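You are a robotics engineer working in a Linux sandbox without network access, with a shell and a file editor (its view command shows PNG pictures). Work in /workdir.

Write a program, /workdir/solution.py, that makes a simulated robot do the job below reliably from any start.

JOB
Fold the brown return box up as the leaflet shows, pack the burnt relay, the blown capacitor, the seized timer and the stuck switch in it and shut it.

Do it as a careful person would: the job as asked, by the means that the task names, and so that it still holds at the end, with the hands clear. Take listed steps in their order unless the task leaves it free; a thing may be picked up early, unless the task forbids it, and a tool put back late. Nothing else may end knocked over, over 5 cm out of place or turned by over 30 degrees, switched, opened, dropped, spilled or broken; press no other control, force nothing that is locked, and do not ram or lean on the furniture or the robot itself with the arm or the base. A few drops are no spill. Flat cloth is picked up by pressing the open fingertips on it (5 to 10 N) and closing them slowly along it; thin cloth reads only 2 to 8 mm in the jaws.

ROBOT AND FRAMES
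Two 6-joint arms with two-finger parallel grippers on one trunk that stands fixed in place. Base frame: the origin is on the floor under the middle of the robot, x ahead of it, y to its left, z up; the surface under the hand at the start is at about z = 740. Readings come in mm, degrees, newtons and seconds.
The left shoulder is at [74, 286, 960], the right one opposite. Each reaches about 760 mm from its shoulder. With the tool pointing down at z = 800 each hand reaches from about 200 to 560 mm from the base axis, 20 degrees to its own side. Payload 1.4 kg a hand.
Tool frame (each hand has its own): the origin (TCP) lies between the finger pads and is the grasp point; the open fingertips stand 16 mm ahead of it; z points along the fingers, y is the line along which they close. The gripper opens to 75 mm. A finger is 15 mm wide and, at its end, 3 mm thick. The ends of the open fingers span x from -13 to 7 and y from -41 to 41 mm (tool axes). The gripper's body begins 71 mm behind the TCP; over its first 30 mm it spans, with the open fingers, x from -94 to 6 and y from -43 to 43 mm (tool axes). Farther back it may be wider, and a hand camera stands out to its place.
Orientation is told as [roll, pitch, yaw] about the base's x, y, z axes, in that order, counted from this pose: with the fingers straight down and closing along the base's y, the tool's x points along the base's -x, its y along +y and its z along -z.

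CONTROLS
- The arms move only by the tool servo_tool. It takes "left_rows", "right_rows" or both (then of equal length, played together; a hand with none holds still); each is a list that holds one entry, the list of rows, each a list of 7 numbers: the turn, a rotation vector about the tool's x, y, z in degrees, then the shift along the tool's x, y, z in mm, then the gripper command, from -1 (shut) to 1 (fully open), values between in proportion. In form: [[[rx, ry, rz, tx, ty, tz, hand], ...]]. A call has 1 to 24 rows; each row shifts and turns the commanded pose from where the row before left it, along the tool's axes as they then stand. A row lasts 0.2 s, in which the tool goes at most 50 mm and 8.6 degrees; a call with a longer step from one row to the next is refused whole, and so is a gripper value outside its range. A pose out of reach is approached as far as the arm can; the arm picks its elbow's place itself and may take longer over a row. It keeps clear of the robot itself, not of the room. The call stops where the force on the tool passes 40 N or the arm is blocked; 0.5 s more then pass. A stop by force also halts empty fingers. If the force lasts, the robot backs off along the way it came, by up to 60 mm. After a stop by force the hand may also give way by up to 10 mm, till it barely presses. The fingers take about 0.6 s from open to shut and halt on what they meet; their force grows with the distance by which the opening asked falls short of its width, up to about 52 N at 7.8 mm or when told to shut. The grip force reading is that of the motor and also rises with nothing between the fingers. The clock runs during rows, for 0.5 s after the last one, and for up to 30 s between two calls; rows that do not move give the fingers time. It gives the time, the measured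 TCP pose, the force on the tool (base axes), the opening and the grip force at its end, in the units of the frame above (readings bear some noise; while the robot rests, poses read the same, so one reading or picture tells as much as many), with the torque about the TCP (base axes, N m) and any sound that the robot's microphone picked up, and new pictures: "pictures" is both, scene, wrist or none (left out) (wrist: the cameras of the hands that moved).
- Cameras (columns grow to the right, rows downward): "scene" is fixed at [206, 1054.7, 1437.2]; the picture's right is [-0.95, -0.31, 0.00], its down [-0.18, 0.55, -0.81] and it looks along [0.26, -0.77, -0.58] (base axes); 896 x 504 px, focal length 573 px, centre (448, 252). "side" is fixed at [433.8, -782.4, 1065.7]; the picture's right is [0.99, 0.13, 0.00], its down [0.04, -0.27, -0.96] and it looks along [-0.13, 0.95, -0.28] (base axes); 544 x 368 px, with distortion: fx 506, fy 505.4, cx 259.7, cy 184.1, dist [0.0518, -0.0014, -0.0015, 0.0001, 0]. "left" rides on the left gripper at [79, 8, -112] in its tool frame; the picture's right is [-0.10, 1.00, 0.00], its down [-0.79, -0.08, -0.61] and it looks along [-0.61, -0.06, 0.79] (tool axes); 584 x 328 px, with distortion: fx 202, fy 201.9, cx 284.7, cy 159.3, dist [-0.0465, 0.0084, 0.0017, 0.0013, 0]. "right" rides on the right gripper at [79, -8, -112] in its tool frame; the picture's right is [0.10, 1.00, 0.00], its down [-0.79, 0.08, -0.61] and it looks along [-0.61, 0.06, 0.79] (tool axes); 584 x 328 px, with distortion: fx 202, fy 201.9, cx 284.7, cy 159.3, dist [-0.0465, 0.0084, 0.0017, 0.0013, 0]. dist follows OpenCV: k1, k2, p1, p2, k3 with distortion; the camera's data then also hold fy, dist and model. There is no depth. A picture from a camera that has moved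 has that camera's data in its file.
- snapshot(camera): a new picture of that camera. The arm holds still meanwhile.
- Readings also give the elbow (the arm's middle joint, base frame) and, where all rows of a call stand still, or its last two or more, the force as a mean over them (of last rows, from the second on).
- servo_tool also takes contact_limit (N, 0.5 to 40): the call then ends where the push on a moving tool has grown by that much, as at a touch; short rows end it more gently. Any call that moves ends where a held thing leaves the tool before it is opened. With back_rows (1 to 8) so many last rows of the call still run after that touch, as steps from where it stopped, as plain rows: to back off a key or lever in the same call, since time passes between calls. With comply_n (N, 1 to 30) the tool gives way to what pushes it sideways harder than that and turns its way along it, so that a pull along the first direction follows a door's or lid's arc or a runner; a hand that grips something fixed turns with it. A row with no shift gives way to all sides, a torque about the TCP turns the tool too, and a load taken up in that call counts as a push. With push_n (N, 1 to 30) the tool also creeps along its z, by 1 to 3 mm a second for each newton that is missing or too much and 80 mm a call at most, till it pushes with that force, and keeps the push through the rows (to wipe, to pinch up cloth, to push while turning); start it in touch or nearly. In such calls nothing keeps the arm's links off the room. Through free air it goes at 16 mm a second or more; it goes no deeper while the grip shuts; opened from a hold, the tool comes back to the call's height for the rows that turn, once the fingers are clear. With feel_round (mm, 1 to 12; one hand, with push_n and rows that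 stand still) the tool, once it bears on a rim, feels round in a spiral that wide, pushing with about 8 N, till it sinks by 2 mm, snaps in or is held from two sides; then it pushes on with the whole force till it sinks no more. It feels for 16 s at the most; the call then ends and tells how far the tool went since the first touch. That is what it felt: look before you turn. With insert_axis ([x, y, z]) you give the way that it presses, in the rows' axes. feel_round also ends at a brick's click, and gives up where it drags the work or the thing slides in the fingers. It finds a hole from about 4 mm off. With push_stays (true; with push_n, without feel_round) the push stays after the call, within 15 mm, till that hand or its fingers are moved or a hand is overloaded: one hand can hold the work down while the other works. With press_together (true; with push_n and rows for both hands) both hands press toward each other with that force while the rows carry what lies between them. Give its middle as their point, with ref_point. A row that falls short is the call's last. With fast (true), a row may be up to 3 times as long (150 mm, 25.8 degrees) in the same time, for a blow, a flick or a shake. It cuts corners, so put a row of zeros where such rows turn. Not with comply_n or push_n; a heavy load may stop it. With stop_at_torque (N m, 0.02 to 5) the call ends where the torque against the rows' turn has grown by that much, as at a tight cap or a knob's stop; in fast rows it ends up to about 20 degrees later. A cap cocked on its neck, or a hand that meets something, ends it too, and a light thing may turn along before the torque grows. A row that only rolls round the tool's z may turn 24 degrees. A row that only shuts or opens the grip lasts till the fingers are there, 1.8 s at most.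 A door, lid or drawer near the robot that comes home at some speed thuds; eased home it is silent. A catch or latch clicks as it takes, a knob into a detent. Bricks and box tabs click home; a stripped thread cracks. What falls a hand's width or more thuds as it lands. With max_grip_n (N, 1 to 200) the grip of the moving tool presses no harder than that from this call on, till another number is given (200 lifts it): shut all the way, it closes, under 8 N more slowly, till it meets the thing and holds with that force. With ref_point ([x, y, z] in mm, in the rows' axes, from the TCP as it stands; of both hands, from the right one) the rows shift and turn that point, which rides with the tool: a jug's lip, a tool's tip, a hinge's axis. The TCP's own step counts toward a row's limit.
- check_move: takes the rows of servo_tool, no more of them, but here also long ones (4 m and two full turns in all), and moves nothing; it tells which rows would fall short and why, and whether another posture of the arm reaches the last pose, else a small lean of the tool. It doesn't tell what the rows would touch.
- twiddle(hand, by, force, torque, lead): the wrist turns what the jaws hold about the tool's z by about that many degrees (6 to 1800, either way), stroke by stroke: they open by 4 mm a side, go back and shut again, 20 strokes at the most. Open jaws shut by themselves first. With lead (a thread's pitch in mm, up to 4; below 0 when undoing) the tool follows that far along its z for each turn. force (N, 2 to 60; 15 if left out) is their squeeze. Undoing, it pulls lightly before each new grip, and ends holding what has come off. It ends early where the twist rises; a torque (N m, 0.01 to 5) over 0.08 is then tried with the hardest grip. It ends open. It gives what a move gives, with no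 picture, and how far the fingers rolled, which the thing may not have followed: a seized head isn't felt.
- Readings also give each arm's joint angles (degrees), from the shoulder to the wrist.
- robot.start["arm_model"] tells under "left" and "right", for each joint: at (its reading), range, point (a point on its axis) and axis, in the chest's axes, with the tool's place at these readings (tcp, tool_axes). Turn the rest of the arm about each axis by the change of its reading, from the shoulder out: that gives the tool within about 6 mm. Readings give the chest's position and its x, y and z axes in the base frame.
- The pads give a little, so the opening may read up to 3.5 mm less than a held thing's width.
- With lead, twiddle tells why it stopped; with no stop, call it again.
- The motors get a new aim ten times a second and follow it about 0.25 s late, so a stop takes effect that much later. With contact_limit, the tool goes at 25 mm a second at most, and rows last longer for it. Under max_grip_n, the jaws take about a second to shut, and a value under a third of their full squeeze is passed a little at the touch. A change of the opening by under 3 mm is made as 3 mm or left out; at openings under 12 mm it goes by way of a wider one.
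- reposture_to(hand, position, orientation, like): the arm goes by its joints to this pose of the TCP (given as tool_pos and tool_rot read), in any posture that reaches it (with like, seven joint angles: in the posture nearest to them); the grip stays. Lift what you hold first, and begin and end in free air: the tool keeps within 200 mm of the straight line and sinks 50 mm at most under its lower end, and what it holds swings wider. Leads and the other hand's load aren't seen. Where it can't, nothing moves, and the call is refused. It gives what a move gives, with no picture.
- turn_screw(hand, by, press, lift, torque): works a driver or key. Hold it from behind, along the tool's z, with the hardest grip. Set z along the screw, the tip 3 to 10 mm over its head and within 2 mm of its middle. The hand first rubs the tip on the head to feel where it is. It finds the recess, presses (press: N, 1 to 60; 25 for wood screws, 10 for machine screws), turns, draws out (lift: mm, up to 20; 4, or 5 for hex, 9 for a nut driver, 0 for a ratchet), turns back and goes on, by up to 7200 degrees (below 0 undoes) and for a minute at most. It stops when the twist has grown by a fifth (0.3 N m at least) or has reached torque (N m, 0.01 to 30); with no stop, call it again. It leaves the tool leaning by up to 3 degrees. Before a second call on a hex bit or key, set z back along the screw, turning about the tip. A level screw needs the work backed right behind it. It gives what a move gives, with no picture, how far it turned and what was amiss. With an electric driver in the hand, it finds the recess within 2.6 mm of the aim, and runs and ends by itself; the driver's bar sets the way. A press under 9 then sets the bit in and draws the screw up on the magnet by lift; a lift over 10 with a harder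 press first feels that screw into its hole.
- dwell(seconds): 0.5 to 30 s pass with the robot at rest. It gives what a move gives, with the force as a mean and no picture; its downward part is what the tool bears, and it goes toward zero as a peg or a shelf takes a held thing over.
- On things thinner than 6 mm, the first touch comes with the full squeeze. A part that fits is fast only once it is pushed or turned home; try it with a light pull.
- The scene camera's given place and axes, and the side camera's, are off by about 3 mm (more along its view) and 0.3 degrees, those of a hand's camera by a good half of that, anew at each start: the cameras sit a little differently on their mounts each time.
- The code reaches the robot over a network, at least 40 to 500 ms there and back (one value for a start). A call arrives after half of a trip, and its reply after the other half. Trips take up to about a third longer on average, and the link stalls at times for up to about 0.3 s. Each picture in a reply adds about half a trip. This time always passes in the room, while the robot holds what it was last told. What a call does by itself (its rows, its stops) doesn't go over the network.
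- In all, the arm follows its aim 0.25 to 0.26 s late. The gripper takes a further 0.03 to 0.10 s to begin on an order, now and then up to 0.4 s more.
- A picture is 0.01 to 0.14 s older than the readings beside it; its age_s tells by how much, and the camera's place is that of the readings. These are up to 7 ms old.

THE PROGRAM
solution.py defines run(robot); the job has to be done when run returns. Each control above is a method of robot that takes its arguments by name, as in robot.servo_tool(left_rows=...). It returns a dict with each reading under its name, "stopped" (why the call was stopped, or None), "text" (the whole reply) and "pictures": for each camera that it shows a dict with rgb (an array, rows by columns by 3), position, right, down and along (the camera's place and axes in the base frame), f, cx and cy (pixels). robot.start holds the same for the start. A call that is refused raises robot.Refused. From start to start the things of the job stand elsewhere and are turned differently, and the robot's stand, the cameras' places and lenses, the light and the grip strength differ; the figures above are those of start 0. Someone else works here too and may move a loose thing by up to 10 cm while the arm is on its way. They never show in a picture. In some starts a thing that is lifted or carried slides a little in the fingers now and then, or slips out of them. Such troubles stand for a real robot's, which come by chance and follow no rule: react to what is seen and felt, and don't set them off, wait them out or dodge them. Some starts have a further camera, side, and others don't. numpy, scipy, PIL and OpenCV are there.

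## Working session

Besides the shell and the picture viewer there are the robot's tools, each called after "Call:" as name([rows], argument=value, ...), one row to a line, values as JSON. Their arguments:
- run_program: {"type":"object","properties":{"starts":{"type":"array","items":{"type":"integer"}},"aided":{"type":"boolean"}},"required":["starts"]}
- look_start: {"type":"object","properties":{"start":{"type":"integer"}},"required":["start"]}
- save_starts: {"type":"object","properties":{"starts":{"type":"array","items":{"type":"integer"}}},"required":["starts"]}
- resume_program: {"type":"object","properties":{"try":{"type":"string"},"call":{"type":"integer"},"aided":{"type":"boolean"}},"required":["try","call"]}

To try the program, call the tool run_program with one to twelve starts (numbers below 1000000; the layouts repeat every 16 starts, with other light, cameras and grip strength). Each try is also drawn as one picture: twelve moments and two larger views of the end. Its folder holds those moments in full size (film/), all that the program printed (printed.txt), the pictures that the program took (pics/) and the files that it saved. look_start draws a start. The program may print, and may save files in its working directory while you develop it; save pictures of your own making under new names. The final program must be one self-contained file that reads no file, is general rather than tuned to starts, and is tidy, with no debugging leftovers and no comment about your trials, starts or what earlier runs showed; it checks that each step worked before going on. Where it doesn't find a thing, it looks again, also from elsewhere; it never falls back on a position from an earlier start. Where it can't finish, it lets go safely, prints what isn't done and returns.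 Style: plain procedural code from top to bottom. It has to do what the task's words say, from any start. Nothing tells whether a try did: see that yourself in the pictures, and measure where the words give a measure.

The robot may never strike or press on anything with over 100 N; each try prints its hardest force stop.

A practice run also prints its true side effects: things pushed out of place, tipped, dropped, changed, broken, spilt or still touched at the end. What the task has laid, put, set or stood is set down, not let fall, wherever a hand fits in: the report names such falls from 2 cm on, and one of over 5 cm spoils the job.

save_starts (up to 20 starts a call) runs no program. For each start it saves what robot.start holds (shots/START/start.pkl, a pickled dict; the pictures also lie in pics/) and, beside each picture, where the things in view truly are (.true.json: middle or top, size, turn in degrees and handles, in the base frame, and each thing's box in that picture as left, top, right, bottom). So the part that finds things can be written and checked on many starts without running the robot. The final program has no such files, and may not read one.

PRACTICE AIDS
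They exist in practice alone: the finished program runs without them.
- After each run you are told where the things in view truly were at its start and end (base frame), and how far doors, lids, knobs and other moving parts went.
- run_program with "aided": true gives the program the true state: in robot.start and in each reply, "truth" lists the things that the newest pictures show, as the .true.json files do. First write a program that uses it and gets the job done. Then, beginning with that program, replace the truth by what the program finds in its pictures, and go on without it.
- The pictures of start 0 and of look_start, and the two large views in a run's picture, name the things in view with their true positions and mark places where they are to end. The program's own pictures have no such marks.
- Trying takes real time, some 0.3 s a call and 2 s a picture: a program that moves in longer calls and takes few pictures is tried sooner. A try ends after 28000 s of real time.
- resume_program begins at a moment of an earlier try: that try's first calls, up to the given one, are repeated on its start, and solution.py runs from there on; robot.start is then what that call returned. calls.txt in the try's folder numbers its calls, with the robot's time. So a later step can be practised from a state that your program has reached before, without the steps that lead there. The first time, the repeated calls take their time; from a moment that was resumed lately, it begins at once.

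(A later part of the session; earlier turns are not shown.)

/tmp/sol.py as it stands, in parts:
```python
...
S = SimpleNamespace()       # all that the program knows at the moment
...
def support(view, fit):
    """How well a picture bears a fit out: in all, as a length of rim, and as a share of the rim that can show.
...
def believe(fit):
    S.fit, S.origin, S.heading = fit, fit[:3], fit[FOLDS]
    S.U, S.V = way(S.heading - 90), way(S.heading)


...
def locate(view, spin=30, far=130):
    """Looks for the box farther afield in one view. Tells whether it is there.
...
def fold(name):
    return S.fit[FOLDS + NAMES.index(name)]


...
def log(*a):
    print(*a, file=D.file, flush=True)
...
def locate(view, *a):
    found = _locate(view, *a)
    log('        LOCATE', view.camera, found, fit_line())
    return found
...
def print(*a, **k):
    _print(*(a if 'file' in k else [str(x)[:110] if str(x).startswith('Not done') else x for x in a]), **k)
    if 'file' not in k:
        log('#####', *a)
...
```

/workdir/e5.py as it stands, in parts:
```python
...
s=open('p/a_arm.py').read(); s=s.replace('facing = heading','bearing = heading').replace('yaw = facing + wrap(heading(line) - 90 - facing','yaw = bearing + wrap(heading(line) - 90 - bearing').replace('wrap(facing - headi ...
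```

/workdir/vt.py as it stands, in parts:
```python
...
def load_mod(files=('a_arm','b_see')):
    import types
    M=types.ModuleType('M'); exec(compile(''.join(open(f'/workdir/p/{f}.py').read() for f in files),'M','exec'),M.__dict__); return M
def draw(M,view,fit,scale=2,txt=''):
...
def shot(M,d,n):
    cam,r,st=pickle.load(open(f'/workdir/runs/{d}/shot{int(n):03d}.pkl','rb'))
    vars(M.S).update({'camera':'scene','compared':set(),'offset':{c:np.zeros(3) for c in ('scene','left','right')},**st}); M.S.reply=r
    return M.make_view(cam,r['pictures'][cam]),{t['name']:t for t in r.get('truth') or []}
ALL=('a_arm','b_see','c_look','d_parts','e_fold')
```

```bash
cd /workdir; cat lg; for s in 217 219 223; do echo == $s; awk '/===== [6789] /{f=1} /===== 10 /{f=0} f' runs/073_start$s/log.txt | grep -E "=====|####|TRUE|FIT|!!" | sed -E 's/(FW|WT|IW|LW|RW)=-?[0-9]+ //g; s/\[8, 1.5.*//' | cut -c1-150; done
```

```text
#!/usr/bin/env python3
"""lg TRY FROM TO [all|brief]: compact log"""
import sys,re,glob
d=sorted(glob.glob(f'/workdir/runs/{sys.argv[1]}*'))[0]; lo,hi=(int(sys.argv[2]),int(sys.argv[3])) if len(sys.argv)>3 else (0,9999); mode=sys.argv[-1]
head=''; ch={}
L=open(d+'/log.txt').read().split('\n'); n=0; last={}; true={}
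def angles(l): return {k:int(v) for k,v in re.findall(r'\b([A-Z]{2,3}e?)=(-?\d+)',l)}
for i,l in enumerate(L):
    m=re.match(r'(\d+) ',l)
    if m: n=int(m[1])
    flagged=i+1<len(L) and '!!' in L[i+1]
    show=lo<=n<=hi
    if ' TRUE' in l and m:
        true=angles(l); ch={k:v for k,v in true.items() if abs(v-last.get(k,0))>2}; last.update(ch); box=re.search(r'box\S+ t\S+',l); box=box[0] if box else ''
        head=f"{n} {l.split(' TRUE')[0].split()[-1][0]}: "+' '.join(f'{k}={v}' for k,v in ch.items())+' '+box.replace(' t0','')
        continue
    if not show: continue
    if ('FIT' in l and 'FIT FLAP' not in l) or 'LOCATE' in l:
        f=angles(l); uns=re.findall(r"\('([a-z ]+)'",l)
        bad={k:v for k,v in f.items() if (k in true and abs(v-true[k])>4) or (uns and k in ch)}
        b=re.search(r'box\S+',l)[0]; g=re.search(r'good (\S+)',l)
        if mode!='brief' or uns or not g or float(g[1])<0.8: print(head,'|',' '.join(l.split()[:3]) if 'LOCATE' in l else 'failed' if 'failed' in l else '',' '.join(f'{k}={v}' for k,v in bad.items()),b,g[1] if g else '')
        continue
    if m and ' r' in l:
        name=l.split()[2].split('>')[-1]
        if not flagged and mode!='all' and (mode=='brief' or name in ('go','unpin','go_both','release')): continue
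        l=f"{n} {name} "+' '.join(l.split()[4:])
        l=l.replace('-0,','0,').replace('-0)','0)').replace(' o0','')
    elif l.strip().startswith(('PARTS','SPOTS','PUSH')) and mode=='brief': continue
    print(re.sub(r'\(the readings are from.*|; the commanded.*| cpu [\d.]+|approached as far as the arm can','',l.strip())[:200])
== 217
===== 6 fold in the right front ear after call 184
186     poise>look left TRUE RFe=-42 LS=83 LBe=-36 RS=91 LFe=-36 RBe=-42 box(381,-17,741,1 t0)
        FIT LS=87 LFe=-35 LBe=-38 RS=91 RFe=-41 RBe=-25 box(384,-9,735,2) err(1,6,2) off(9,8,-5) good 0.85 of 64  cpu 1.0
188     fold_ear>look right TRUE LS=82 RFe=-42 LBe=-36 RS=91 LFe=-36 RBe=-42 box(381,-18,741,1 t0)
        FIT LS=87 LFe=-35 LBe=-38 RS=91 RFe=-44 RBe=-25 box(374,-17,741,2) err(2,2,0) off(1,0,0) good 0.96 of 72 
193     fold_ear>look right TRUE LS=82 RFe=28 LBe=-36 RS=87 LFe=-32 RBe=-42 box(383,-19,741,2 t0)
        FIT LS=87 LFe=-35 LBe=-38 RS=91 RFe=28 RBe=-25 box(376,-18,740,3) err(1,2,1) off(1,0,0) good 0.94 of 67 
198     fold_ear>look right TRUE LS=81 RFe=65 LBe=-34 BW=2 LFe=-32 RS=92 RBe=-42 box(398,-20,741,6 t0)
        FIT LS=87 LFe=-35 LBe=-38 RS=91 RFe=76 RBe=-25 box(390,-25,743,4) err(2,1,2) off(1,0,0) good 0.82 of 58 
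##### Trouble when trying to fold in the right front ear: the right front ear does not stay in.
204     run>find_again scene TRUE RFe=65 LFe=-32 RS=92 LS=81 box(398,-20,741,6 t0)
206     poise>look left TRUE RFe=65 LS=81 RS=92 BW=2 LBe=-34 LFe=-32 RBe=-42 box(398,-20,741,6 t0)
        FIT LS=87 LFe=-35 LBe=-38 RS=91 RFe=61 RBe=-25 box(400,-15,734,7) err(2,5,3) off(4,12,-4) good 0.59 of 42  cpu 0.8
208     fold_ear>look right TRUE LS=81 RFe=65 BW=2 LBe=-34 RS=92 LFe=-32 RBe=-42 box(398,-20,741,6 t0)
        FIT LS=87 LFe=-35 LBe=-38 RS=91 RFe=69 RBe=-25 box(390,-24,743,6) err(2,2,0) off(-2,2,0) good 0.80 of 52 
213     fold_ear>look right TRUE LS=81 RFe=86 BW=2 LBe=-34 RS=84 LFe=-32 RBe=-42 box(398,-20,741,6 t0)
        FIT LS=87 LFe=-35 LBe=-38 RS=91 RFe=102 RBe=-25 box(387,-26,742,6) err(3,0,-0) off(-2,2,0) good 0.86 of 65 
===== 7 fold in the left front ear after call 214
216     poise>look right TRUE RS=84 LFe=-32 RFe=86 RBe=-42 BW=2 LS=81 LBe=-34 box(398,-20,741,6 t0)
        FIT LS=87 LFe=-35 LBe=-38 RS=91 RFe=102 RBe=-25 box(394,-31,743,7) err(6,2,2) off(-2,2,0) good 0.84 of 65  cpu 0.8
218     fold_ear>look left TRUE RS=84 LFe=-32 RBe=-42 RFe=86 BW=2 LS=81 LBe=-34 box(398,-20,741,6 t0)
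        FIT LS=87 LFe=-34 LBe=-38 RS=91 RFe=102 RBe=-25 box(400,-7,735,6) err(2,3,4) off(4,19,-5) good 0.96 of 47 
223     fold_ear>look left TRUE RS=84 LFe=23 RBe=-42 RFe=86 BW=2 LS=81 LBe=-34 box(398,-20,741,6 t0)
        FIT LS=87 LFe=23 LBe=-38 RS=91 RFe=102 RBe=-25 box(401,-7,733,6) err(3,3,4) off(4,19,-5) good 0.81 of 78 
228     fold_ear>look left TRUE RS=84 LFe=81 RBe=-42 RFe=86 BW=2 LS=88 LBe=-34 box(419,-21,741,-2 t0)
        FIT LS=87 LFe=87 LBe=-38 RS=91 RFe=102 RBe=-25 box(426,3,736,2) err(2,3,-1) off(4,19,-5) good 0.91 of 56 
===== 8 fold in the right back ear after call 229
231     poise>look left TRUE LS=88 LFe=81 RBe=-42 BW=2 LID=-2 RS=84 LBe=-34 box(419,-21,741,-2 t0)
        FIT LS=87 LFe=87 LBe=-38 RS=91 RFe=102 RBe=-25 box(423,-11,736,2) err(1,5,0) off(4,19,-5) good 0.82 of 63  cpu 1.0
233     fold_ear>look right TRUE LS=83 LFe=81 RBe=-42 BW=2 RFe=86 LID=-2 LBe=-34 box(419,-21,741,-2 t0)
        FIT LS=87 LFe=87 LBe=-38 RS=91 RFe=102 RBe=-50 box(418,-30,742,1) err(2,3,-0) off(-2,1,1) good 0.89 of 70 
238     fold_ear>look right TRUE LS=83 LFe=81 RBe=27 RS=89 RFe=86 LBe=-34 box(419,-22,741,-2 t0)
        FIT LS=87 LFe=87 LBe=-38 RS=91 RFe=102 RBe=25 box(416,-27,741,1) err(2,2,-0) off(-2,1,1) good 0.94 of 95 
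243     fold_ear>look right TRUE LS=82 LFe=81 RBe=87 RS=84 RFe=86 LBe=-34 box(419,-22,741,-2 t0)
        FIT LS=87 LFe=87 LBe=-38 RS=91 RFe=102 RBe=90 box(415,-31,740,0) err(2,2,-0) off(-2,1,1) good 0.75 of 50 
===== 9 fold in the left back ear after call 244
246     poise>look right TRUE RS=84 RFe=86 LBe=-34 LS=82 RBe=87 LFe=81 box(419,-22,741,-2 t0)
        FIT LS=87 LFe=87 LBe=-38 RS=91 RFe=102 RBe=90 box(414,-24,741,0) err(4,1,-1) off(-2,1,1) good 0.93 of 59  cpu 0.2
248     fold_ear>look left TRUE RS=84 RFe=86 LBe=-34 RBe=87 LS=82 LFe=81 box(419,-22,741,-2 t0)
        FIT LS=87 LFe=87 LBe=-35 RS=91 RFe=102 RBe=90 box(427,-15,735,-0) err(1,4,2) off(7,15,-5) good 0.95 of 73 
253     fold_ear>look left TRUE RS=84 LBe=27 RFe=86 LS=87 RBe=87 LFe=81 box(420,-22,741,-2 t0)
        FIT LS=87 LFe=87 LBe=27 RS=91 RFe=102 RBe=90 box(424,-17,736,-0) err(2,6,1) off(7,15,-5) good 0.93 of 87 
258     fold_ear>look left TRUE RS=84 LBe=89 RFe=86 LS=84 RBe=87 LFe=81 box(420,-22,741,-2 t0)
        FIT LS=87 LFe=87 LBe=91 RS=91 RFe=102 RBe=90 box(426,-16,735,-0) err(1,4,2) off(7,15,-5) good 0.84 of 49 
== 219
===== 6 fold in the right front ear after call 162
164     poise>look left TRUE RFe=-41 LS=88 LBe=-42 RS=91 LFe=-42 RBe=-41 box(383,-9,741,-1 t0)
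        FIT LS=87 LFe=-46 LBe=-42 RS=90 RFe=-41 RBe=-41 box(385,-11,739,-2) err(-1,-1,-2) off(4,5,-1) good 0.90 of 75  cpu 0.1
166     fold_ear>look right TRUE LS=88 RFe=-41 LBe=-42 RS=91 LFe=-42 RBe=-41 box(383,-9,741,-1 t0)
        FIT LS=87 LFe=-46 LBe=-42 RS=90 RFe=-48 RBe=-41 box(386,-10,737,-1) err(0,-1,3) off(4,7,-4) good 0.93 of 73 
171     fold_ear>look right TRUE LS=88 RFe=30 LBe=-42 RS=87 LFe=-42 RBe=-38 box(385,-11,741,1 t0)
        FIT LS=87 LFe=-46 LBe=-42 RS=90 RFe=31 RBe=-41 box(382,-11,740,-0) err(-2,-2,3) off(4,7,-4) good 0.91 of 69 
176     fold_ear>look right TRUE LS=88 RFe=89 LBe=-42 RS=84 LFe=-42 RBe=-38 box(385,-11,741,1 t0)
        FIT LS=87 LFe=-46 LBe=-42 RS=90 RFe=100 RBe=-41 box(381,-20,737,-1) err(2,-3,1) off(4,7,-4) good 0.87 of 71 
===== 7 fold in the left front ear after call 177
179     poise>look right TRUE RS=84 LFe=-42 RFe=89 RBe=-38 LS=88 LBe=-42 box(385,-11,741,1 t0)
        FIT LS=87 LFe=-46 LBe=-42 RS=90 RFe=100 RBe=-41 box(392,-11,736,0) err(-0,-1,2) off(4,7,-4) good 0.95 of 72  cpu 0.2
181     fold_ear>look left TRUE RS=82 LFe=-42 RBe=-38 RFe=89 LS=88 LBe=-42 box(385,-11,741,1 t0)
        FIT LS=87 LFe=-44 LBe=-42 RS=90 RFe=100 RBe=-41 box(384,-14,740,0) err(-1,0,-2) off(0,5,-1) good 0.90 of 61 
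186     fold_ear>look left TRUE RS=82 LFe=30 RBe=-36 RFe=89 LS=87 LBe=-42 box(386,-10,741,0 t0)
        FIT LS=87 LFe=30 LBe=-42 RS=90 RFe=100 RBe=-41 box(383,-16,740,-0) err(-0,0,-3) off(0,5,-1) good 0.95 of 70 
191     fold_ear>look left TRUE RS=82 LFe=90 RBe=-36 RFe=89 LS=84 LBe=-42 box(387,-10,741,-1 t0)
        FIT LS=87 LFe=90 LBe=-42 RS=90 RFe=100 RBe=-41 box(387,-13,740,-1) err(-2,0,-3) off(0,5,-1) good 0.89 of 61 
===== 8 fold in the right back ear after call 192
194     poise>look left TRUE RBe=-35 LFe=90 LS=84 RS=82 RFe=89 LBe=-42 box(387,-11,742,-1 t0)
        FIT LS=87 LFe=90 LBe=-42 RS=90 RFe=100 RBe=-41 box(387,-10,742,-1) err(-1,-1,-2) off(0,5,-1) good 0.87 of 66  cpu 1.1
196     fold_ear>look right TRUE LS=84 LFe=90 RBe=-35 RS=82 RFe=89 LBe=-42 box(387,-11,741,-1 t0)
        FIT LS=87 LFe=90 LBe=-42 RS=90 RFe=100 RBe=-37 box(391,-16,738,-1) err(-1,-1,3) off(4,3,-3) good 0.83 of 64 
201     fold_ear>look right TRUE LS=84 LFe=90 RBe=25 RS=86 RFe=89 LBe=-42 box(387,-11,741,-1 t0)
        FIT LS=87 LFe=90 LBe=-42 RS=90 RFe=100 RBe=24 box(391,-8,744,-1) err(-1,-1,2) off(4,3,-3) good 0.93 of 95 
206     fold_ear>look right TRUE LS=84 LFe=90 RBe=89 RS=84 RFe=89 LBe=-42 box(387,-11,741,-1 t0)
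        FIT LS=87 LFe=90 LBe=-42 RS=90 RFe=100 RBe=80 box(388,-21,739,-1) err(0,-2,3) off(4,3,-3) good 0.60 of 37 
##### Trouble when trying to fold in the right back ear: the right back ear does not stay in.
210     run>find_again scene TRUE RFe=89 RS=84 LFe=90 LS=83 box(387,-11,741,-1 t0)
212     poise>look left TRUE RBe=89 LS=83 LFe=90 RS=84 RFe=89 LBe=-42 box(387,-11,741,-1 t0)
        FIT LS=87 LFe=90 LBe=-42 RS=90 RFe=100 RBe=80 box(388,-11,742,-1) err(-1,-0,-2) off(1,4,-0) good 0.94 of 59  cpu 0.2
214     fold_ear>look right TRUE LS=83 LFe=90 RBe=89 RS=84 RFe=89 LBe=-42 box(387,-11,741,-1 t0)
        FIT LS=87 LFe=90 LBe=-42 RS=90 RFe=100 RBe=87 box(391,-12,738,-2) err(-0,-2,2) off(4,3,-3) good 0.58 of 27 
219     fold_ear>look right TRUE LS=83 LFe=90 RBe=94 RS=83 RFe=89 LBe=-42 box(387,-11,741,-1 t0)
        FIT LS=87 LFe=90 LBe=-42 RS=90 RFe=100 RBe=91 box(390,-21,739,-1) err(-0,-2,4) off(4,3,-3) good 0.63 of 38 
===== 9 fold in the left back ear after call 220
222     poise>look right TRUE LBe=-42 RS=83 RFe=89 RBe=94 LS=83 LFe=90 box(387,-11,741,-1 t0)
        FIT LS=87 LFe=90 LBe=-42 RS=90 RFe=100 RBe=91 box(388,-13,737,-2) err(0,-1,2) off(4,3,-3) good 0.91 of 54  cpu 0.9
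224     fold_ear>look left TRUE RS=76 RFe=89 LBe=-42 RBe=94 LS=83 LFe=89 box(387,-11,741,-1 t0)
        FIT LS=87 LFe=90 LBe=-44 RS=90 RFe=100 RBe=91 box(389,-8,740,-2) err(-0,1,-2) off(4,6,0) good 0.95 of 67 
229     fold_ear>look left TRUE RS=76 RFe=89 LBe=25 RBe=94 LS=88 LFe=89 box(387,-10,741,-1 t0)
        FIT LS=87 LFe=90 LBe=23 RS=90 RFe=100 RBe=91 box(391,-13,740,-2) err(-1,-0,-2) off(4,6,0) good 0.94 of 89 
234     fold_ear>look left TRUE RS=75 RFe=89 LBe=88 RBe=94 LS=84 LFe=89 box(387,-10,741,-1 t0)
        FIT LS=87 LFe=90 LBe=90 RS=90 RFe=100 RBe=91 box(389,-10,741,-1) err(-0,-0,-2) off(4,6,0) good 0.80 of 45 
== 223
===== 6 fold in the right front ear after call 224
      !! ['right hand out of reach, approached as far as the arm can: row 2 (row 2: the arm would meet the other arm; short by 30.0 mm and 8.0 degrees
228     poise>look left TRUE RFe=-41 LS=83 LBe=-45 RS=91 LFe=-45 RBe=-41 box(393,-23,742,5 t0)
        FIT LS=82 LFe=-8 LBe=-49 RS=90 RFe=-40 RBe=-40 box(392,-25,736,4) err(-0,-3,-5) off(-1,-4,-3) good 0.87 of 73  cpu 1.0
230     fold_ear>look right TRUE LS=83 RFe=-41 LBe=-45 RS=91 LFe=-45 RBe=-41 box(393,-23,741,5 t0)
        FIT LS=82 LFe=-8 LBe=-49 RS=90 RFe=-19 RBe=-40 box(394,-20,738,4) err(2,-0,0) off(1,-1,-2) good 0.74 of 16 
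235     fold_ear>look right TRUE LS=83 RFe=29 LBe=-44 RS=85 LFe=-45 RBe=-41 box(394,-24,741,5 t0)
        FIT LS=82 LFe=-8 LBe=-49 RS=90 RFe=31 RBe=-40 box(392,-22,739,5) err(-0,-1,1) off(1,-1,-2) good 0.87 of 59 
240     fold_ear>look right TRUE LS=83 RFe=87 LBe=-44 RS=84 LFe=-45 RBe=-39 box(393,-23,741,4 t0)
        FIT LS=82 LFe=-8 LBe=-49 RS=90 RFe=99 RBe=-40 box(385,-28,739,4) err(3,-1,-1) off(1,-1,-2) good 0.71 of 36 
===== 7 fold in the left front ear after call 241
243     poise>look right TRUE RS=84 LFe=-45 RFe=87 RBe=-39 LS=83 LBe=-44 box(392,-23,741,4 t0)
        FIT LS=82 LFe=-8 LBe=-49 RS=90 RFe=99 RBe=-40 box(396,-22,739,4) err(2,0,1) off(1,-1,-2) good 0.95 of 67  cpu 0.1
245     fold_ear>look left TRUE RS=84 LFe=-45 RBe=-39 RFe=87 LS=83 LBe=-44 box(392,-23,741,4 t0)
        FIT LS=82 LFe=-12 LBe=-49 RS=90 RFe=99 RBe=-40 box(381,-24,738,5) err(-1,-3,-5) off(-7,-3,-3) good 0.76 of 41 
249     fold_ear>look left TRUE RS=84 LFe=-45 RBe=-39 RFe=87 LS=83 LBe=-44 box(392,-23,741,4 t0)
        FIT LS=82 LFe=-7 LBe=-49 RS=90 RFe=99 RBe=-40 box(384,-25,737,5) err(-1,-1,-5) off(-7,-3,-3) good 0.79 of 39 
##### Trouble when trying to fold in the left front ear: the left front ear does not stay in.
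253     run>find_again scene TRUE RFe=87 LFe=-45 RS=84 LS=83 RBe=-39 box(392,-23,741,4 t0)
255     poise>look right TRUE RS=84 LFe=-45 RBe=-39 RFe=87 LS=83 LBe=-44 box(392,-23,741,4 t0)
        FIT LS=82 LFe=-7 LBe=-49 RS=90 RFe=99 RBe=-40 box(395,-21,739,5) err(2,0,0) off(2,2,-1) good 0.95 of 73  cpu 0.2
257     fold_ear>look left TRUE RS=84 LFe=-45 RBe=-39 RFe=87 LS=83 LBe=-44 box(392,-23,741,4 t0)
        FIT LS=82 LFe=-12 LBe=-49 RS=90 RFe=99 RBe=-40 box(380,-22,739,5) err(-1,-4,-5) off(-10,-1,-3) good 0.61 of 30 
261     fold_ear>look left TRUE RS=84 LFe=-45 RBe=-39 RFe=87 LS=83 LBe=-44 box(392,-23,741,4 t0)
        FIT LS=82 LFe=-53 LBe=-49 RS=90 RFe=99 RBe=-40 box(384,-25,738,5) err(-1,-1,-5) off(-10,-1,-3) good 0.84 of 41 
##### Trouble when trying to fold in the left front ear: the left front ear does not stay in.
267     run>find_again scene TRUE RFe=87 LFe=-45 RS=84 LS=83 RBe=-39 box(392,-23,741,4 t0)
269     poise>look right TRUE LFe=-45 RS=84 RBe=-39 RFe=87 LS=83 LBe=-44 box(392,-23,741,4 t0)
        FIT LS=82 LFe=-53 LBe=-49 RS=90 RFe=99 RBe=-40 box(395,-21,739,5) err(2,0,1) off(2,4,-1) good 0.93 of 73  cpu 0.1
271     fold_ear>look left TRUE RS=84 LFe=-45 RBe=-39 RFe=87 LS=83 LBe=-44 box(392,-23,741,4 t0)
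        FIT LS=82 LFe=-48 LBe=-49 RS=90 RFe=99 RBe=-40 box(389,-23,738,4) err(-2,-1,-6) off(-7,1,-3) good 0.86 of 48 
276     fold_ear>look left TRUE RS=84 LFe=34 RBe=-39 RFe=87 LS=89 LBe=-36 box(394,-21,741,3 t0)
        FIT LS=82 LFe=41 LBe=-49 RS=90 RFe=99 RBe=-40 box(382,-32,740,3) err(2,-1,-7) off(-7,1,-3) good 0.77 of 45 
281     fold_ear>look left TRUE RS=84 LFe=89 RBe=-39 RFe=87 LS=92 LBe=-36 box(394,-21,741,3 t0)
        FIT LS=82 LFe=89 LBe=-49 RS=90 RFe=99 RBe=-40 box(389,-33,737,3) err(1,-1,-6) off(-7,1,-3) good 0.75 of 35 
===== 8 fold in the right back ear after call 282
284     poise>look left TRUE RBe=-39 LFe=89 LS=92 RS=84 RFe=87 LBe=-36 box(394,-21,741,3 t0)
        FIT LS=82 LFe=89 LBe=-49 RS=90 RFe=99 RBe=-40 box(393,-22,740,3) err(0,-3,-6) off(-7,1,-3) good 0.75 of 51  cpu 0.1
286     fold_ear>look right TRUE LS=81 LFe=89 RBe=-39 RS=84 RFe=87 LBe=-35 box(394,-21,741,3 t0)
        FIT LS=82 LFe=89 LBe=-49 RS=90 RFe=99 RBe=-38 box(396,-22,739,3) err(1,-0,1) off(-1,2,-1) good 0.85 of 66 
291     fold_ear>look right TRUE LS=81 LFe=89 RBe=25 RS=88 RFe=87 LBe=-35 box(395,-21,741,3 t0)
        FIT LS=82 LFe=89 LBe=-49 RS=90 RFe=99 RBe=24 box(395,-20,742,3) err(1,0,1) off(-1,2,-1) good 0.94 of 75 
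296     fold_ear>look right TRUE LS=81 LFe=89 RBe=87 RS=82 RFe=87 LBe=-35 box(395,-21,741,3 t0)
        FIT LS=82 LFe=89 LBe=-49 RS=90 RFe=99 RBe=85 box(394,-30,739,3) err(2,-1,2) off(-1,2,-1) good 0.59 of 35 
===== 9 fold in the left back ear after call 297
299     poise>look right TRUE RS=82 LBe=-35 RFe=87 RBe=87 LS=81 LFe=89 box(395,-21,741,3 t0)
        FIT LS=82 LFe=89 LBe=-49 RS=90 RFe=99 RBe=85 box(399,-20,739,3) err(2,1,2) off(-1,2,-1) good 0.79 of 49  cpu 0.8
301     fold_ear>look left TRUE RS=82 RFe=87 LBe=-35 RBe=87 LS=81 LFe=89 box(395,-21,741,3 t0)
        FIT LS=82 LFe=89 LBe=-32 RS=90 RFe=99 RBe=85 box(390,-20,738,3) err(1,-0,-6) off(-8,1,-3) good 0.84 of 64 
306     fold_ear>look left TRUE RS=82 RFe=87 LBe=20 RBe=87 LS=88 LFe=89 box(395,-21,741,3 t0)
        FIT LS=82 LFe=89 LBe=20 RS=90 RFe=99 RBe=85 box(402,-22,741,3) err(-0,-1,-6) off(-8,1,-3) good 0.93 of 72 
311     fold_ear>look left TRUE RS=82 RFe=87 LBe=86 RBe=87 LS=85 LFe=89 box(395,-21,741,3 t0)
        FIT LS=82 LFe=89 LBe=88 RS=90 RFe=99 RBe=85 box(393,-22,740,3) err(1,-1,-6) off(-8,1,-3) good 0.89 of 54 
```

```bash
cd /workdir; ./lg 073_start208 253 325 all | grep -v " go " | cut -c1-200; echo; ./lg 073_start223 318 352 all | grep -v " go " | cut -c1-200
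```

```text
253 unpin R(61,-34,108) e(0,-2,-1) F(0,-1,-1)
===== 10 fold the front wall after call 253
256 r:  box(389,-15,741,4) |  LS=88 LFe=97 RS=91 RFe=96 box(388,-20,743,3) 0.62
257 take_wall R(89,1,27) e(-3,0,4) F(2,-2,0) o40
258 grip R(91,1,26) e(-2,0,3) F(0,-1,-1) o2
259 slide R(153,86,27) e(-1,2,2) F(1,-4,1) o2
260 settle R(153,85,27) e(-3,3,1) F(-1,3,1) o2
261 release R(153,84,80) e(0,-1,-2) F(0,4,-1) o30
262 r: RS=91 box(392,-169,742,91) |  LS=88 LFe=97 RFe=96 box(392,-171,741,91) 0.98
264 r:  box(392,-169,742,91) |  LS=88 LFe=97 RFe=96 box(388,-176,740,91) 0.91
265 take_wall R(-93,-34,26) e(0,3,3) F(0,1,0) o40
266 grip R(-93,-35,26) e(0,2,3) F(0,-1,2) o2
267 rock R(-95,-79,52) e(8,7,9) F(-2,2,5) o2
268 rock R(-92,-35,30) e(0,0,2) F(-1,-2,1) o2
269 release R(-91,-14,80) e(0,-1,-1) F(0,0,-1) o30
270 go_both L(-15,19,98) e(-5,3,-2) F(-5,4,-1) R(1,-210,74) e(1,1,3) F(-2,2,1)
271 go_both L(-15,17,74) e(-5,1,1) F(0,-1,1) R(1,-211,74) e(1,1,3) F(-1,0,1)
272 l: LS=88 FW=22 box(392,-168,741,93) |  LFe=97 RFe=96 box(396,-164,734,92) 0.85
273 pin L(-12,16,1) e(30,-66,91) F(0,4,20)
274 r:  box(392,-168,741,93) |  LFe=97 RFe=96 box(396,-168,742,92) 0.86
275 get_under R(-2,-209,4) e(-2,3,15) F(-3,0,4)
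276 get_under R(-2,-168,12) e(-2,0,0) F(1,-2,-1)
277 stand_front R(-2,-111,86) e(-1,-6,-4) F(1,-3,-2)
278 stand_front R(0,-69,59) e(3,-12,-1) F(1,-5,1) o56
279 roll_front R(0,-62,53) e(3,-7,4) F(2,-5,2) o46
280 roll_front R(0,-66,49) e(4,-5,11) F(1,-4,5) o34
281 roll_front R(0,-68,41) e(5,-4,16) F(-2,-3,6) o28
282 roll_front R(-2,-66,31) e(3,-12,20) F(-2,-3,10) o28
283 roll_front R(-1,-67,15) e(4,-5,18) F(-1,-1,6) o28
284 roll_front R(-1,-70,16) e(-1,-2,1) F(1,-2,-1) o23
285 roll_front R(-1,-72,16) e(-1,-1,2) F(0,-3,1) o19
286 roll_front R(0,-74,17) e(-1,1,2) F(1,-2,0) o16
287 grip R(0,-74,17) e(-1,0,2) F(1,-3,0) o16
##### Trouble when trying to fold the front wall: the inner wall did not roll in.
288 let_go R(-1,-75,17) e(-1,-1,0) F(-2,-2,-2) o13
289 release R(-2,-77,85) e(-2,1,-2) F(3,0,-1) o25
290 unpin L(-15,23,87) e(-5,3,-7) F(3,-2,-1)
294 s: WT=54 IW=53 FW=52 box(392,-168,741,93) | LOCATE scene True IW=32 LFe=97 RFe=96 box(400,-179,740,93) 
295 go_both L(-12,20,97) e(-2,4,-3) F(-2,3,-1) R(0,-213,75) e(0,-1,3) F(-1,0,1)
296 go_both L(-11,16,75) e(-1,0,2) F(2,-3,1) R(0,-213,75) e(0,-1,3) F(-1,1,0)
297 l:  box(392,-168,741,93) |  IW=32 LFe=97 RFe=96 box(398,-163,736,93) 0.73
298 pin L(-17,17,-2) e(29,-67,88) F(-3,5,19)
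299 r:  box(392,-168,741,93) |  WT=62 IW=42 LFe=97 RFe=96 box(400,-160,742,93) 0.98
300 stand_front R(-3,-70,55) e(0,-13,-2) F(2,-5,0) o56
301 roll_front R(-2,-70,45) e(1,-14,-1) F(-1,-3,3) o46
302 roll_front R(-2,-74,39) e(2,-13,4) F(1,-3,2) o34
303 roll_front R(-2,-76,31) e(4,-12,9) F(1,-3,4) o26
304 roll_front R(-3,-75,19) e(2,-21,11) F(0,-4,5) o27
305 roll_front R(-3,-76,6) e(3,-14,12) F(1,-3,4) o27
306 roll_front R(-2,-79,7) e(-3,-10,-5) F(5,-3,-4) o21
307 roll_front R(-2,-83,7) e(-3,-11,-5) F(-1,0,1) o15
!! ['stopped in row 2 (right hand): the held thing left the tool
308 roll_front L(-17,14,-9) e(37,-65,87) F(0,4,18)
309 roll_front R(-2,-84,7) e(-2,-10,-5) F(0,0,1) o12
!! ['stopped in row 2 (right hand): the held thing left the tool
310 roll_front L(-14,8,-4) e(38,-69,93) F(0,0,0)
!! ['stopped in row 2 (right hand): the held thing left the tool
311 grip R(-1,-85,7) e(0,0,0) F(1,0,0) o9
312 release R(-3,-85,22) e(-2,0,-3) F(0,0,-1) o20
313 seat_tabs R(-1,-85,26) e(-2,0,-3) F(-1,-1,-1) o20
314 grip R(-1,-84,27) e(-1,1,-2) F(-1,0,0) o9
315 seat_tabs R(-2,-86,20) e(17,4,55) F(-1,0,31) o9
!! ['heard: click, click']
316 seat_tabs R(-4,-86,21) e(-4,1,1) F(-1,1,-1) o20
317 release R(-6,-85,88) e(-2,1,-3) F(-1,0,-1) o23
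318 unpin L(-15,15,88) e(-3,2,-8) F(-2,3,-2)
321 seat_tabs R(-2,-84,70) e(-1,-1,-1) F(1,0,0) o41
322 settle R(0,-82,70) e(1,0,3) F(2,0,0) o41
323 seat_tabs R(-13,-81,42) e(48,-11,49) F(-2,0,26) o41
324 seat_tabs R(-3,-83,95) e(-1,1,-4) F(-1,0,0) o41
325 r: WT=92 IW=87 FW=89 RFe=90 LFe=90 box(391,-167,741,95) |   box(389,-167,738,93) 0.98
===== 11 bend the back wall after call 325

318 slide R(152,79,26) e(3,4,0) F(-1,1,1) o2
319 settle R(150,74,26) e(4,3,-1) F(1,2,1) o2
320 release R(153,73,78) e(3,-1,-3) F(-1,1,-2) o30
321 r: RS=90 box(388,-172,742,89) |  RFe=99 box(390,-173,739,88) 0.94
323 r:  box(388,-172,742,89) |  RFe=99 box(386,-174,740,88) 0.86
324 take_wall R(-93,-34,27) e(1,1,2) F(0,1,1) o40
325 grip R(-93,-34,27) e(2,0,2) F(0,0,1) o2
326 rock R(-101,-86,50) e(4,1,6) F(0,1,5) o2
327 rock R(-90,-42,40) e(1,-7,12) F(-2,-3,5) o2
328 release R(-89,-24,89) e(1,-4,-1) F(-2,-2,0) o30
329 go_both L(-6,17,105) e(4,1,5) F(-4,2,0) R(1,-215,73) e(1,-3,1) F(2,-1,-1)
330 go_both L(-5,15,80) e(5,-1,7) F(1,-1,0) R(1,-215,72) e(1,-3,1) F(0,0,0)
331 l: LS=89 FW=9 box(391,-176,741,87) |  FW=22 LS=82 RFe=99 box(388,-182,741,88) 0.81
332 pin L(-15,20,0) e(38,-62,91) F(-2,4,20)
333 r:  box(392,-176,741,87) |  LS=82 RFe=99 box(392,-178,737,87) 0.83
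334 get_under R(1,-211,-9) e(1,-2,1) F(-2,1,1)
335 get_under R(-2,-203,-4) e(-2,-34,-3) F(-1,-12,6)
336 stand_front R(-1,-109,75) e(0,-5,-2) F(3,-2,-2)
337 stand_front R(-2,-62,45) e(1,-4,-1) F(0,-1,-1) o56
338 roll_front R(-2,-59,36) e(1,-3,0) F(0,-1,1) o46
339 roll_front R(-3,-65,26) e(1,-3,0) F(0,-1,0) o34
340 roll_front R(-5,-68,12) e(0,-3,-1) F(-1,-1,1) o28
341 roll_front R(-4,-63,6) e(0,-8,6) F(0,0,2) o28
342 roll_front R(-1,-68,5) e(-2,0,3) F(-4,0,1) o22
343 roll_front R(0,-70,5) e(-1,1,3) F(-2,0,2) o16
344 roll_front R(1,-74,5) e(0,1,3) F(-1,1,0) o10
345 grip R(2,-75,5) e(1,0,3) F(1,0,1)
##### Trouble when trying to fold the front wall: the inner wall did not roll in.
346 let_go R(1,-75,5) e(0,0,0) F(-3,1,0)
347 release R(-1,-78,72) e(-2,-1,-3) F(0,0,-1) o25
348 unpin L(-14,13,102) e(0,1,-4) F(3,-3,0)
352 s: FW=6 box(393,-176,741,87) | LOCATE scene True FW=52 LS=82 RFe=99 box(396,-177,741,88) 
```

```bash
cd /workdir; ./lg 073_start212 300 352 all | grep -v " go " | cut -c1-200; ./lg 073_start204 288 305 all | cut -c1-200;  ./lg 073_start208 140 150 all | cut -c1-200; grep -B1 "!!" runs/073_start217/log.txt | grep -B1 -i "force" | cut -c1-300
```

```text
300 settle R(155,76,28) e(-7,0,0) F(-3,5,1) o2
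301 release R(153,74,76) e(-1,-1,-7) F(1,0,-1) o30
302 r:  box(392,-165,741,94) |  LS=89 LFe=94 LBe=90 box(393,-174,744,93) 0.65
304 r:  box(392,-165,741,94) |  LS=89 LFe=94 LBe=90 box(387,-182,741,93) 0.95
305 take_wall R(-92,-33,26) e(0,4,-1) F(0,0,1) o40
306 settle R(-94,-36,26) e(-2,3,-3) F(0,1,-2) o40
307 grip R(-93,-37,26) e(-1,1,-3) F(-1,0,0) o2
308 rock R(-95,-78,49) e(8,7,5) F(-2,3,7) o2
309 rock R(-91,-36,27) e(0,-1,-1) F(-1,-2,0) o2
310 release R(-92,-15,73) e(-1,-1,-4) F(-1,0,-1) o30
311 go_both L(-8,19,91) e(2,3,-8) F(-1,0,-1) R(1,-212,71) e(1,0,0) F(2,-2,0)
312 go_both L(-7,17,68) e(3,1,-5) F(1,0,2) R(1,-212,70) e(1,0,-1) F(0,0,0)
313 l: LS=88 FW=22 box(390,-160,741,98) |  LFe=94 LBe=90 box(389,-170,743,95) 0.72
314 pin L(-13,16,0) e(32,-71,89) F(-3,4,21)
315 r:  box(390,-160,741,98) |  LFe=94 LBe=90 box(404,-157,744,96) 0.75
316 get_under R(-1,-206,8) e(-1,4,19) F(-4,1,6)
317 get_under R(-1,-168,10) e(-1,1,-5) F(1,-1,0)
318 stand_front R(-1,-111,87) e(0,-7,-7) F(1,-3,-1)
319 stand_front R(0,-68,59) e(2,-12,-3) F(1,-4,1) o56
320 roll_front R(-1,-63,54) e(2,-9,2) F(1,-5,3) o46
321 roll_front R(-1,-67,49) e(3,-7,9) F(2,-4,7) o34
322 roll_front R(-2,-69,45) e(3,-5,18) F(2,-4,9) o28
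323 roll_front R(-4,-69,34) e(1,-15,21) F(-2,-4,12) o28
324 roll_front R(-2,-70,13) e(4,-8,14) F(-3,-3,7) o28
325 roll_front R(-1,-72,13) e(-2,-3,-5) F(-1,-2,-1) o23
326 roll_front R(-1,-74,13) e(-2,-3,-5) F(0,-3,0) o18
327 roll_front R(-1,-78,14) e(-1,-3,-4) F(0,-2,-1) o10
328 grip R(-1,-78,14) e(-1,-4,-4) F(-1,-2,0) o9
329 release R(-2,-79,25) e(-1,0,-3) F(0,0,0) o20
330 seat_tabs R(-4,-78,27) e(-4,0,-5) F(-4,-1,0) o20
331 grip R(-2,-79,30) e(-2,-1,-2) F(1,-1,0) o10
332 seat_tabs R(-4,-80,25) e(16,1,60) F(-3,-1,33) o10
!! ['heard: click, click']
333 seat_tabs R(0,-79,28) e(2,0,3) F(-1,-1,0) o20
334 release R(-2,-79,92) e(-2,-1,-6) F(-2,-1,-1) o20
335 unpin L(-26,6,88) e(0,2,-14) F(0,0,-1)
338 seat_tabs R(-1,-77,72) e(0,0,-3) F(1,1,0) o38
339 settle R(-1,-76,70) e(0,0,-1) F(1,0,0) o38
340 seat_tabs R(-51,-62,2) e(11,-1,9) F(-1,-1,5) o38
341 seat_tabs R(-4,-76,97) e(-3,1,-5) F(-3,-1,0) o38
342 r: WT=79 IW=100 FW=90 LFe=90 RS=89 box(391,-161,741,98) |  WT=90 IW=90 LBe=90 box(387,-169,739,95) 0.97
===== 11 bend the back wall after call 342
344 r:  box(391,-161,741,98) |  WT=90 IW=90 LBe=90 box(383,-180,742,96) 0.83
345 take_wall R(-93,37,25) e(1,2,-1) F(-2,-1,0) o38
346 settle R(-92,35,27) e(0,2,-2) F(-1,0,0) o38
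347 grip R(-92,36,27) e(0,3,-2) F(0,0,1) o2
348 rock R(-93,77,62) e(-2,-19,36) F(-1,-2,13) o2
349 rock R(-92,36,28) e(0,1,0) F(1,0,-1) o2
350 release R(-93,14,74) e(-1,1,-4) F(0,1,-1) o30
352 r: BW=16 box(390,-157,741,100) |  WT=90 IW=90 BW=16 box(385,-167,739,98) 0.93
===== 12 fold the right wing after call 352
288 go L(-211,574,207) e(0,-2,12) F(0,0,0)
289 go L(-259,579,201) e(-1,-2,11) F(2,1,2)
290 seat_tabs R(-1,-65,70) e(1,-2,-2) F(-2,-1,0) o38
291 settle R(-2,-63,68) e(2,-2,0) F(0,0,1) o38
292 seat_tabs R(-9,-62,42) e(45,-7,44) F(-1,-2,28) o38
293 seat_tabs R(-4,-65,94) e(-2,-1,-4) F(-2,0,0) o38
294 r: WT=90 FW=89 IW=89 RFe=90 LS=90 box(391,-176,741,81) |   box(395,-171,738,82) 0.98
===== 11 bend the back wall after call 294
##### Trouble when trying to bend the back wall: the box is out of reach.
295 go R(-143,-273,192) e(-1,0,0) F(2,0,1) o23
296 s:  box(391,-176,741,81) | LOCATE scene True  box(387,-182,740,80) 
297 go R(-87,16,74) e(4,1,0) F(1,-1,1) o40
298 r:  box(391,-176,741,81) |   box(392,-173,744,80) 0.93
299 take_wall R(-91,34,30) e(5,0,2) F(-2,-1,1) o40
300 grip R(-91,35,29) e(5,1,2) F(1,1,2) o2
301 rock R(-96,77,50) e(-5,-20,30) F(-2,-6,8) o2
302 rock R(-89,36,30) e(2,1,2) F(-2,-1,4) o2
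303 release R(-89,14,74) e(0,0,-6) F(0,0,-1) o30
304 go R(3,18,110) e(3,-2,0) F(0,-1,0) o74
305 r: BW=18 box(392,-182,741,76) |  BW=16 box(393,-174,738,76) 1.00
===== 12 fold the right wing after call 305
140 r: LS=92 box(386,-15,741,6) |  LS=88 RS=10 box(386,-20,740,5) 0.91
===== 5 raise the right side after call 140
141 go_both L(-120,2,98) e(-80,2,35) F(-1,-1,0) R(-29,-17,102) e(-197,-17,36) F(3,-1,-1)
!! ['left hand out of reach, : row 1 (row 1: the arm would meet the other arm; short by 7.0 mm and 1.0 degrees)']
142 go L(-120,2,98) e(-80,2,35) F(1,0,0)
!! ['left hand out of reach, : row 1 (row 1: the arm would meet the other arm; short by 37.0 mm and 6.0 degrees)']
143 go L(-191,-8,95) e(-1,-1,-3) F(1,0,-1)
144 go L(-99,1,97) e(-59,1,34) F(-1,-1,0)
!! ['left hand out of reach, : row 5 (row 5: the arm would meet the other arm; short by 3.0 mm and 0.0 degrees)']
145 go L(-169,-8,94) e(0,-1,-3) F(2,2,-1)
##### Trouble when trying to raise the right side: the left hand was stopped on its way.
146 go L(-454,-130,193) e(-1,1,2) F(0,1,0)
147 go R(382,-201,192) e(-1,5,2) F(1,2,1)
148 s:  box(386,-15,741,6) | LOCATE scene True RS=10 box(395,-25,741,6) 
149 go_both L(-40,-1,65) e(0,-1,2) F(0,0,1) R(170,2,72) e(2,2,5) F(-1,-2,0)
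150 l:  box(386,-15,741,6) |  RS=10 box(388,-9,734,5) 0.77
149 890/312 sweep>press_flat r9 L(-65,-5,18) e(11,18,75) F(-1,1,4) o0  
      !! ['stopped in row 9 (left hand): the force on the tool passed its limit at 40 N (the readings are from after the stop); the commanded pose is now the measured one']
--
298 1889/635 fold_front>seat_tabs r14 R(-0,-76,2) e(18,10,33) F(-0,-0,0) o15  
      !! ['stopped in row 14 (right hand): the force on the tool passed its limit at 40 N (the readings are from after the stop); the commanded pose is now the measured one']
```

```bash
cd /workdir; ./lg 073_start217 290 317 all | grep -v " go " | cut -c1-200; for d in runs/0[67]*; do awk '/===== 16/{f=1} f' $d/log.txt 2>/dev/null | grep -E "survey.* right TRUE" | cut -c1-20 | sed "s|^|$d |"; done | head -30; cat build.py; cat x_cap.py
```

```text
290 roll_front R(-1,-67,13) e(4,-4,15) F(-1,-1,6) o28
291 roll_front R(-1,-70,14) e(-2,-2,-1) F(0,-1,0) o23
292 roll_front R(-1,-72,14) e(-2,-1,-1) F(2,-1,0) o18
293 roll_front R(-2,-76,14) e(-2,-1,-1) F(-2,-1,0) o10
294 grip R(-1,-77,15) e(-2,-2,-1) F(0,-1,1) o9
295 release R(-1,-74,20) e(0,2,-7) F(0,1,-1) o20
296 seat_tabs R(-1,-75,27) e(0,3,-7) F(-2,1,-2) o20
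297 grip R(-1,-77,27) e(0,2,-7) F(0,-1,-2) o14
298 seat_tabs R(0,-76,2) e(18,10,33) F(0,0,0) o15
!! ['stopped in row 14 (right hand): the force on the tool passed its limit at 40 N 
299 seat_tabs L(-2,29,-7) e(39,-58,87) F(-2,3,20)
300 seat_tabs R(0,-79,1) e(0,-1,0) F(0,2,0) o20
301 seat_tabs R(-2,-74,17) e(-1,1,-10) F(1,1,0) o20
302 grip R(-2,-76,19) e(-1,-1,-9) F(2,0,1) o14
303 seat_tabs R(-2,-77,-1) e(22,6,48) F(-1,-1,29) o10
304 seat_tabs R(-1,-80,1) e(0,-3,3) F(-1,1,1) o20
305 seat_tabs R(38,-75,25) e(-1,-2,0) F(-4,0,1) o20
306 grip R(38,-77,25) e(0,-4,0) F(0,0,1) o10
307 seat_tabs R(39,-79,-1) e(26,2,51) F(-3,-1,25) o10
!! ['heard: click, click']
308 seat_tabs R(40,-79,2) e(1,-4,3) F(-2,0,1) o20
309 release R(38,-81,67) e(-2,-2,-6) F(-1,0,1) o23
310 unpin L(-8,33,86) e(-2,4,-10) F(-1,2,-2)
313 seat_tabs R(-1,-77,70) e(0,-2,-3) F(2,0,0) o40
314 settle R(0,-74,70) e(2,-2,0) F(2,1,0) o40
315 seat_tabs R(-12,-74,42) e(45,-11,44) F(2,0,27) o39
316 seat_tabs R(-4,-76,96) e(-3,-1,-4) F(-1,-1,-2) o40
317 r: WT=92 IW=87 FW=89 LFe=90 RFe=90 LS=89 box(392,-165,741,89) |   box(388,-163,737,91) 0.97
===== 11 bend the back wall after call 317
runs/064_start181 531     pack>survey 
runs/073_start200 397     pack>survey 
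runs/073_start204 448     pack>survey 
"""build.py final | [TRY:STEP[:CALL[:STATE]] ...] [last=N] [pics=a,b] [tries=N] [extra=f] [out=f]"""
import sys, base64, zlib, re, glob
src=''.join(open(f'/workdir/p/{f}.py').read() for f in ('a_arm','b_see','c_look','d_parts','e_fold'))
args=[a for a in sys.argv[1:] if '=' not in a]; opts=dict(a.split('=') for a in sys.argv[1:] if '=' in a)
if args[:1]!=['final']:
    specs=[(0,0,0,'')]
    for a in args:
        d,first,*rest=a.split(':'); first=int(first); d=sorted(glob.glob(f'/workdir/runs/{d}*'))[0]
        k=int(rest[1]) if len(rest)>1 else first
        call=int(rest[0]) if rest and rest[0] else int(re.search(r'===== %d .* after call (\d+)'%k,open(d+'/log.txt').read())[1])
        t=float(re.search(r'^%d (\S+) s'%call,open(d+'/calls.txt').read(),re.M)[1])
        specs.append((t,first,call,base64.b64encode(zlib.compress(open(f'{d}/state{k:02d}.pkl','rb').read())).decode()))
        print('resume',d.split('/')[-1],'call',call,'t',t)
    src+=open('/workdir/p/z_debug.py').read()+f"LAST, PICS, SPECS = {opts.get('last',99)}, {opts['pics'].split(',') if 'pics' in opts else []}, {specs!r}\n"
    src+=f"ATTEMPTS = {opts.get('tries',2)}\n"
    if 'extra' in opts: src+=open(opts['extra']).read()
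open(opts.get('out','/workdir/solution.py'),'w').write(src); compile(src,'solution.py','exec'); print(len(src.split('\n')),'lines')

_play_cap = play
def play(*a, **k):
    if S.reply['time_s'] > 1400:
        raise RuntimeError('capped')
    return _play_cap(*a, **k)
```

```bash
cd /workdir; cat > t51.py <<'E'
from vt import *
import sys,glob,re
M=load_mod(ALL); S=M.S
ims=[]
cases=[]
for d in sorted(glob.glob('runs/07[23]_*')):
    for l in open(d+'/log.txt'):
        m=re.match(r'(\d+)\s+\S*survey (right|left)',l)
        if m: cases.append((d[5:],int(m[1])))
rng=np.random.default_rng(0)
for d,n in cases:
    out=[]
    for k in range(3):
        view,T=shot(M,d,n); S.former=S.fit.copy(); S.changed=[]; S.attempt=1
        b=T.get('brown return box'); 
        f=S.fit.copy(); f[:2]+=rng.uniform(-70,70,2)*(k>0); f[6]+=rng.uniform(-15,15)*(k>0); ref=S.fit.copy(); M.believe(f)
        t=time.time(); ok=M.locate(view,40,200); s=M.support(view,S.fit)
        out.append('%s %s %.2f/%d %.0fs'%(ok,(S.fit-ref)[[0,1,6]].round(),s[2],s[1],time.time()-t))
    print(d,n,view.camera,'BW',round(M.fold('back wall')),ref[[0,1,6]].round(),b and np.round(b['centre'][:2]),*out,sep=' | ')
    if M.fold('back wall')>20: ims.append(draw(M,view,S.fit,1.5,'%s:%d'%(d,n)))
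while len(ims)%2: ims.append(ims[0]*0)
cv2.imwrite('v/t45.png',np.vstack([np.hstack(ims[i:i+2]) for i in range(0,min(len(ims),6),2)]))
E
python3 t51.py
```

```text
072_start198 | 50 | left | BW | 0 | [316. 264. -19.] | [305. 265.] | True [-17.  -2.   2.] 0.96/100 1s | True [-16.  -2.   2.] 0.96/100 0s | True [-14.   0.  -1.] 0.97/101 0s
072_start198 | 51 | right | BW | 0 | [316. 264. -19.] | [305. 265.] | True [-72.  -5.   9.] 0.93/102 4s | True [-64.  -4.   8.] 0.93/101 3s | True [-42.  -2.   5.] 0.93/101 3s
073_start200 | 396 | left | BW | 39 | [ 392. -159.   89.] | [ 393. -159.] | True [17. 17.  1.] 0.71/66 1s | True [20. 15.  2.] 0.71/65 1s | True [13. 15.  0.] 0.71/66 1s
073_start200 | 397 | right | BW | 39 | [ 392. -159.   89.] | [ 393. -159.] | True [-4.  6.  1.] 0.94/103 4s | True [-4.  8.  2.] 0.94/103 3s | True [-4.  7.  1.] 0.94/103 4s
073_start204 | 447 | left | BW | 32 | [ 393. -168.   87.] | [ 394. -167.] | True [-16.   4.  -4.] 0.79/80 1s | True [-11.   6.  -3.] 0.79/80 1s | True [-18.   4.  -4.] 0.80/80 1s
073_start204 | 448 | right | BW | 32 | [ 393. -168.   87.] | [ 394. -167.] | True [-2.  8.  2.] 0.95/105 6s | True [ -8. 108.  -5.] 0.68/81 7s | True [-11. 109.  -5.] 0.66/79 6s
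```

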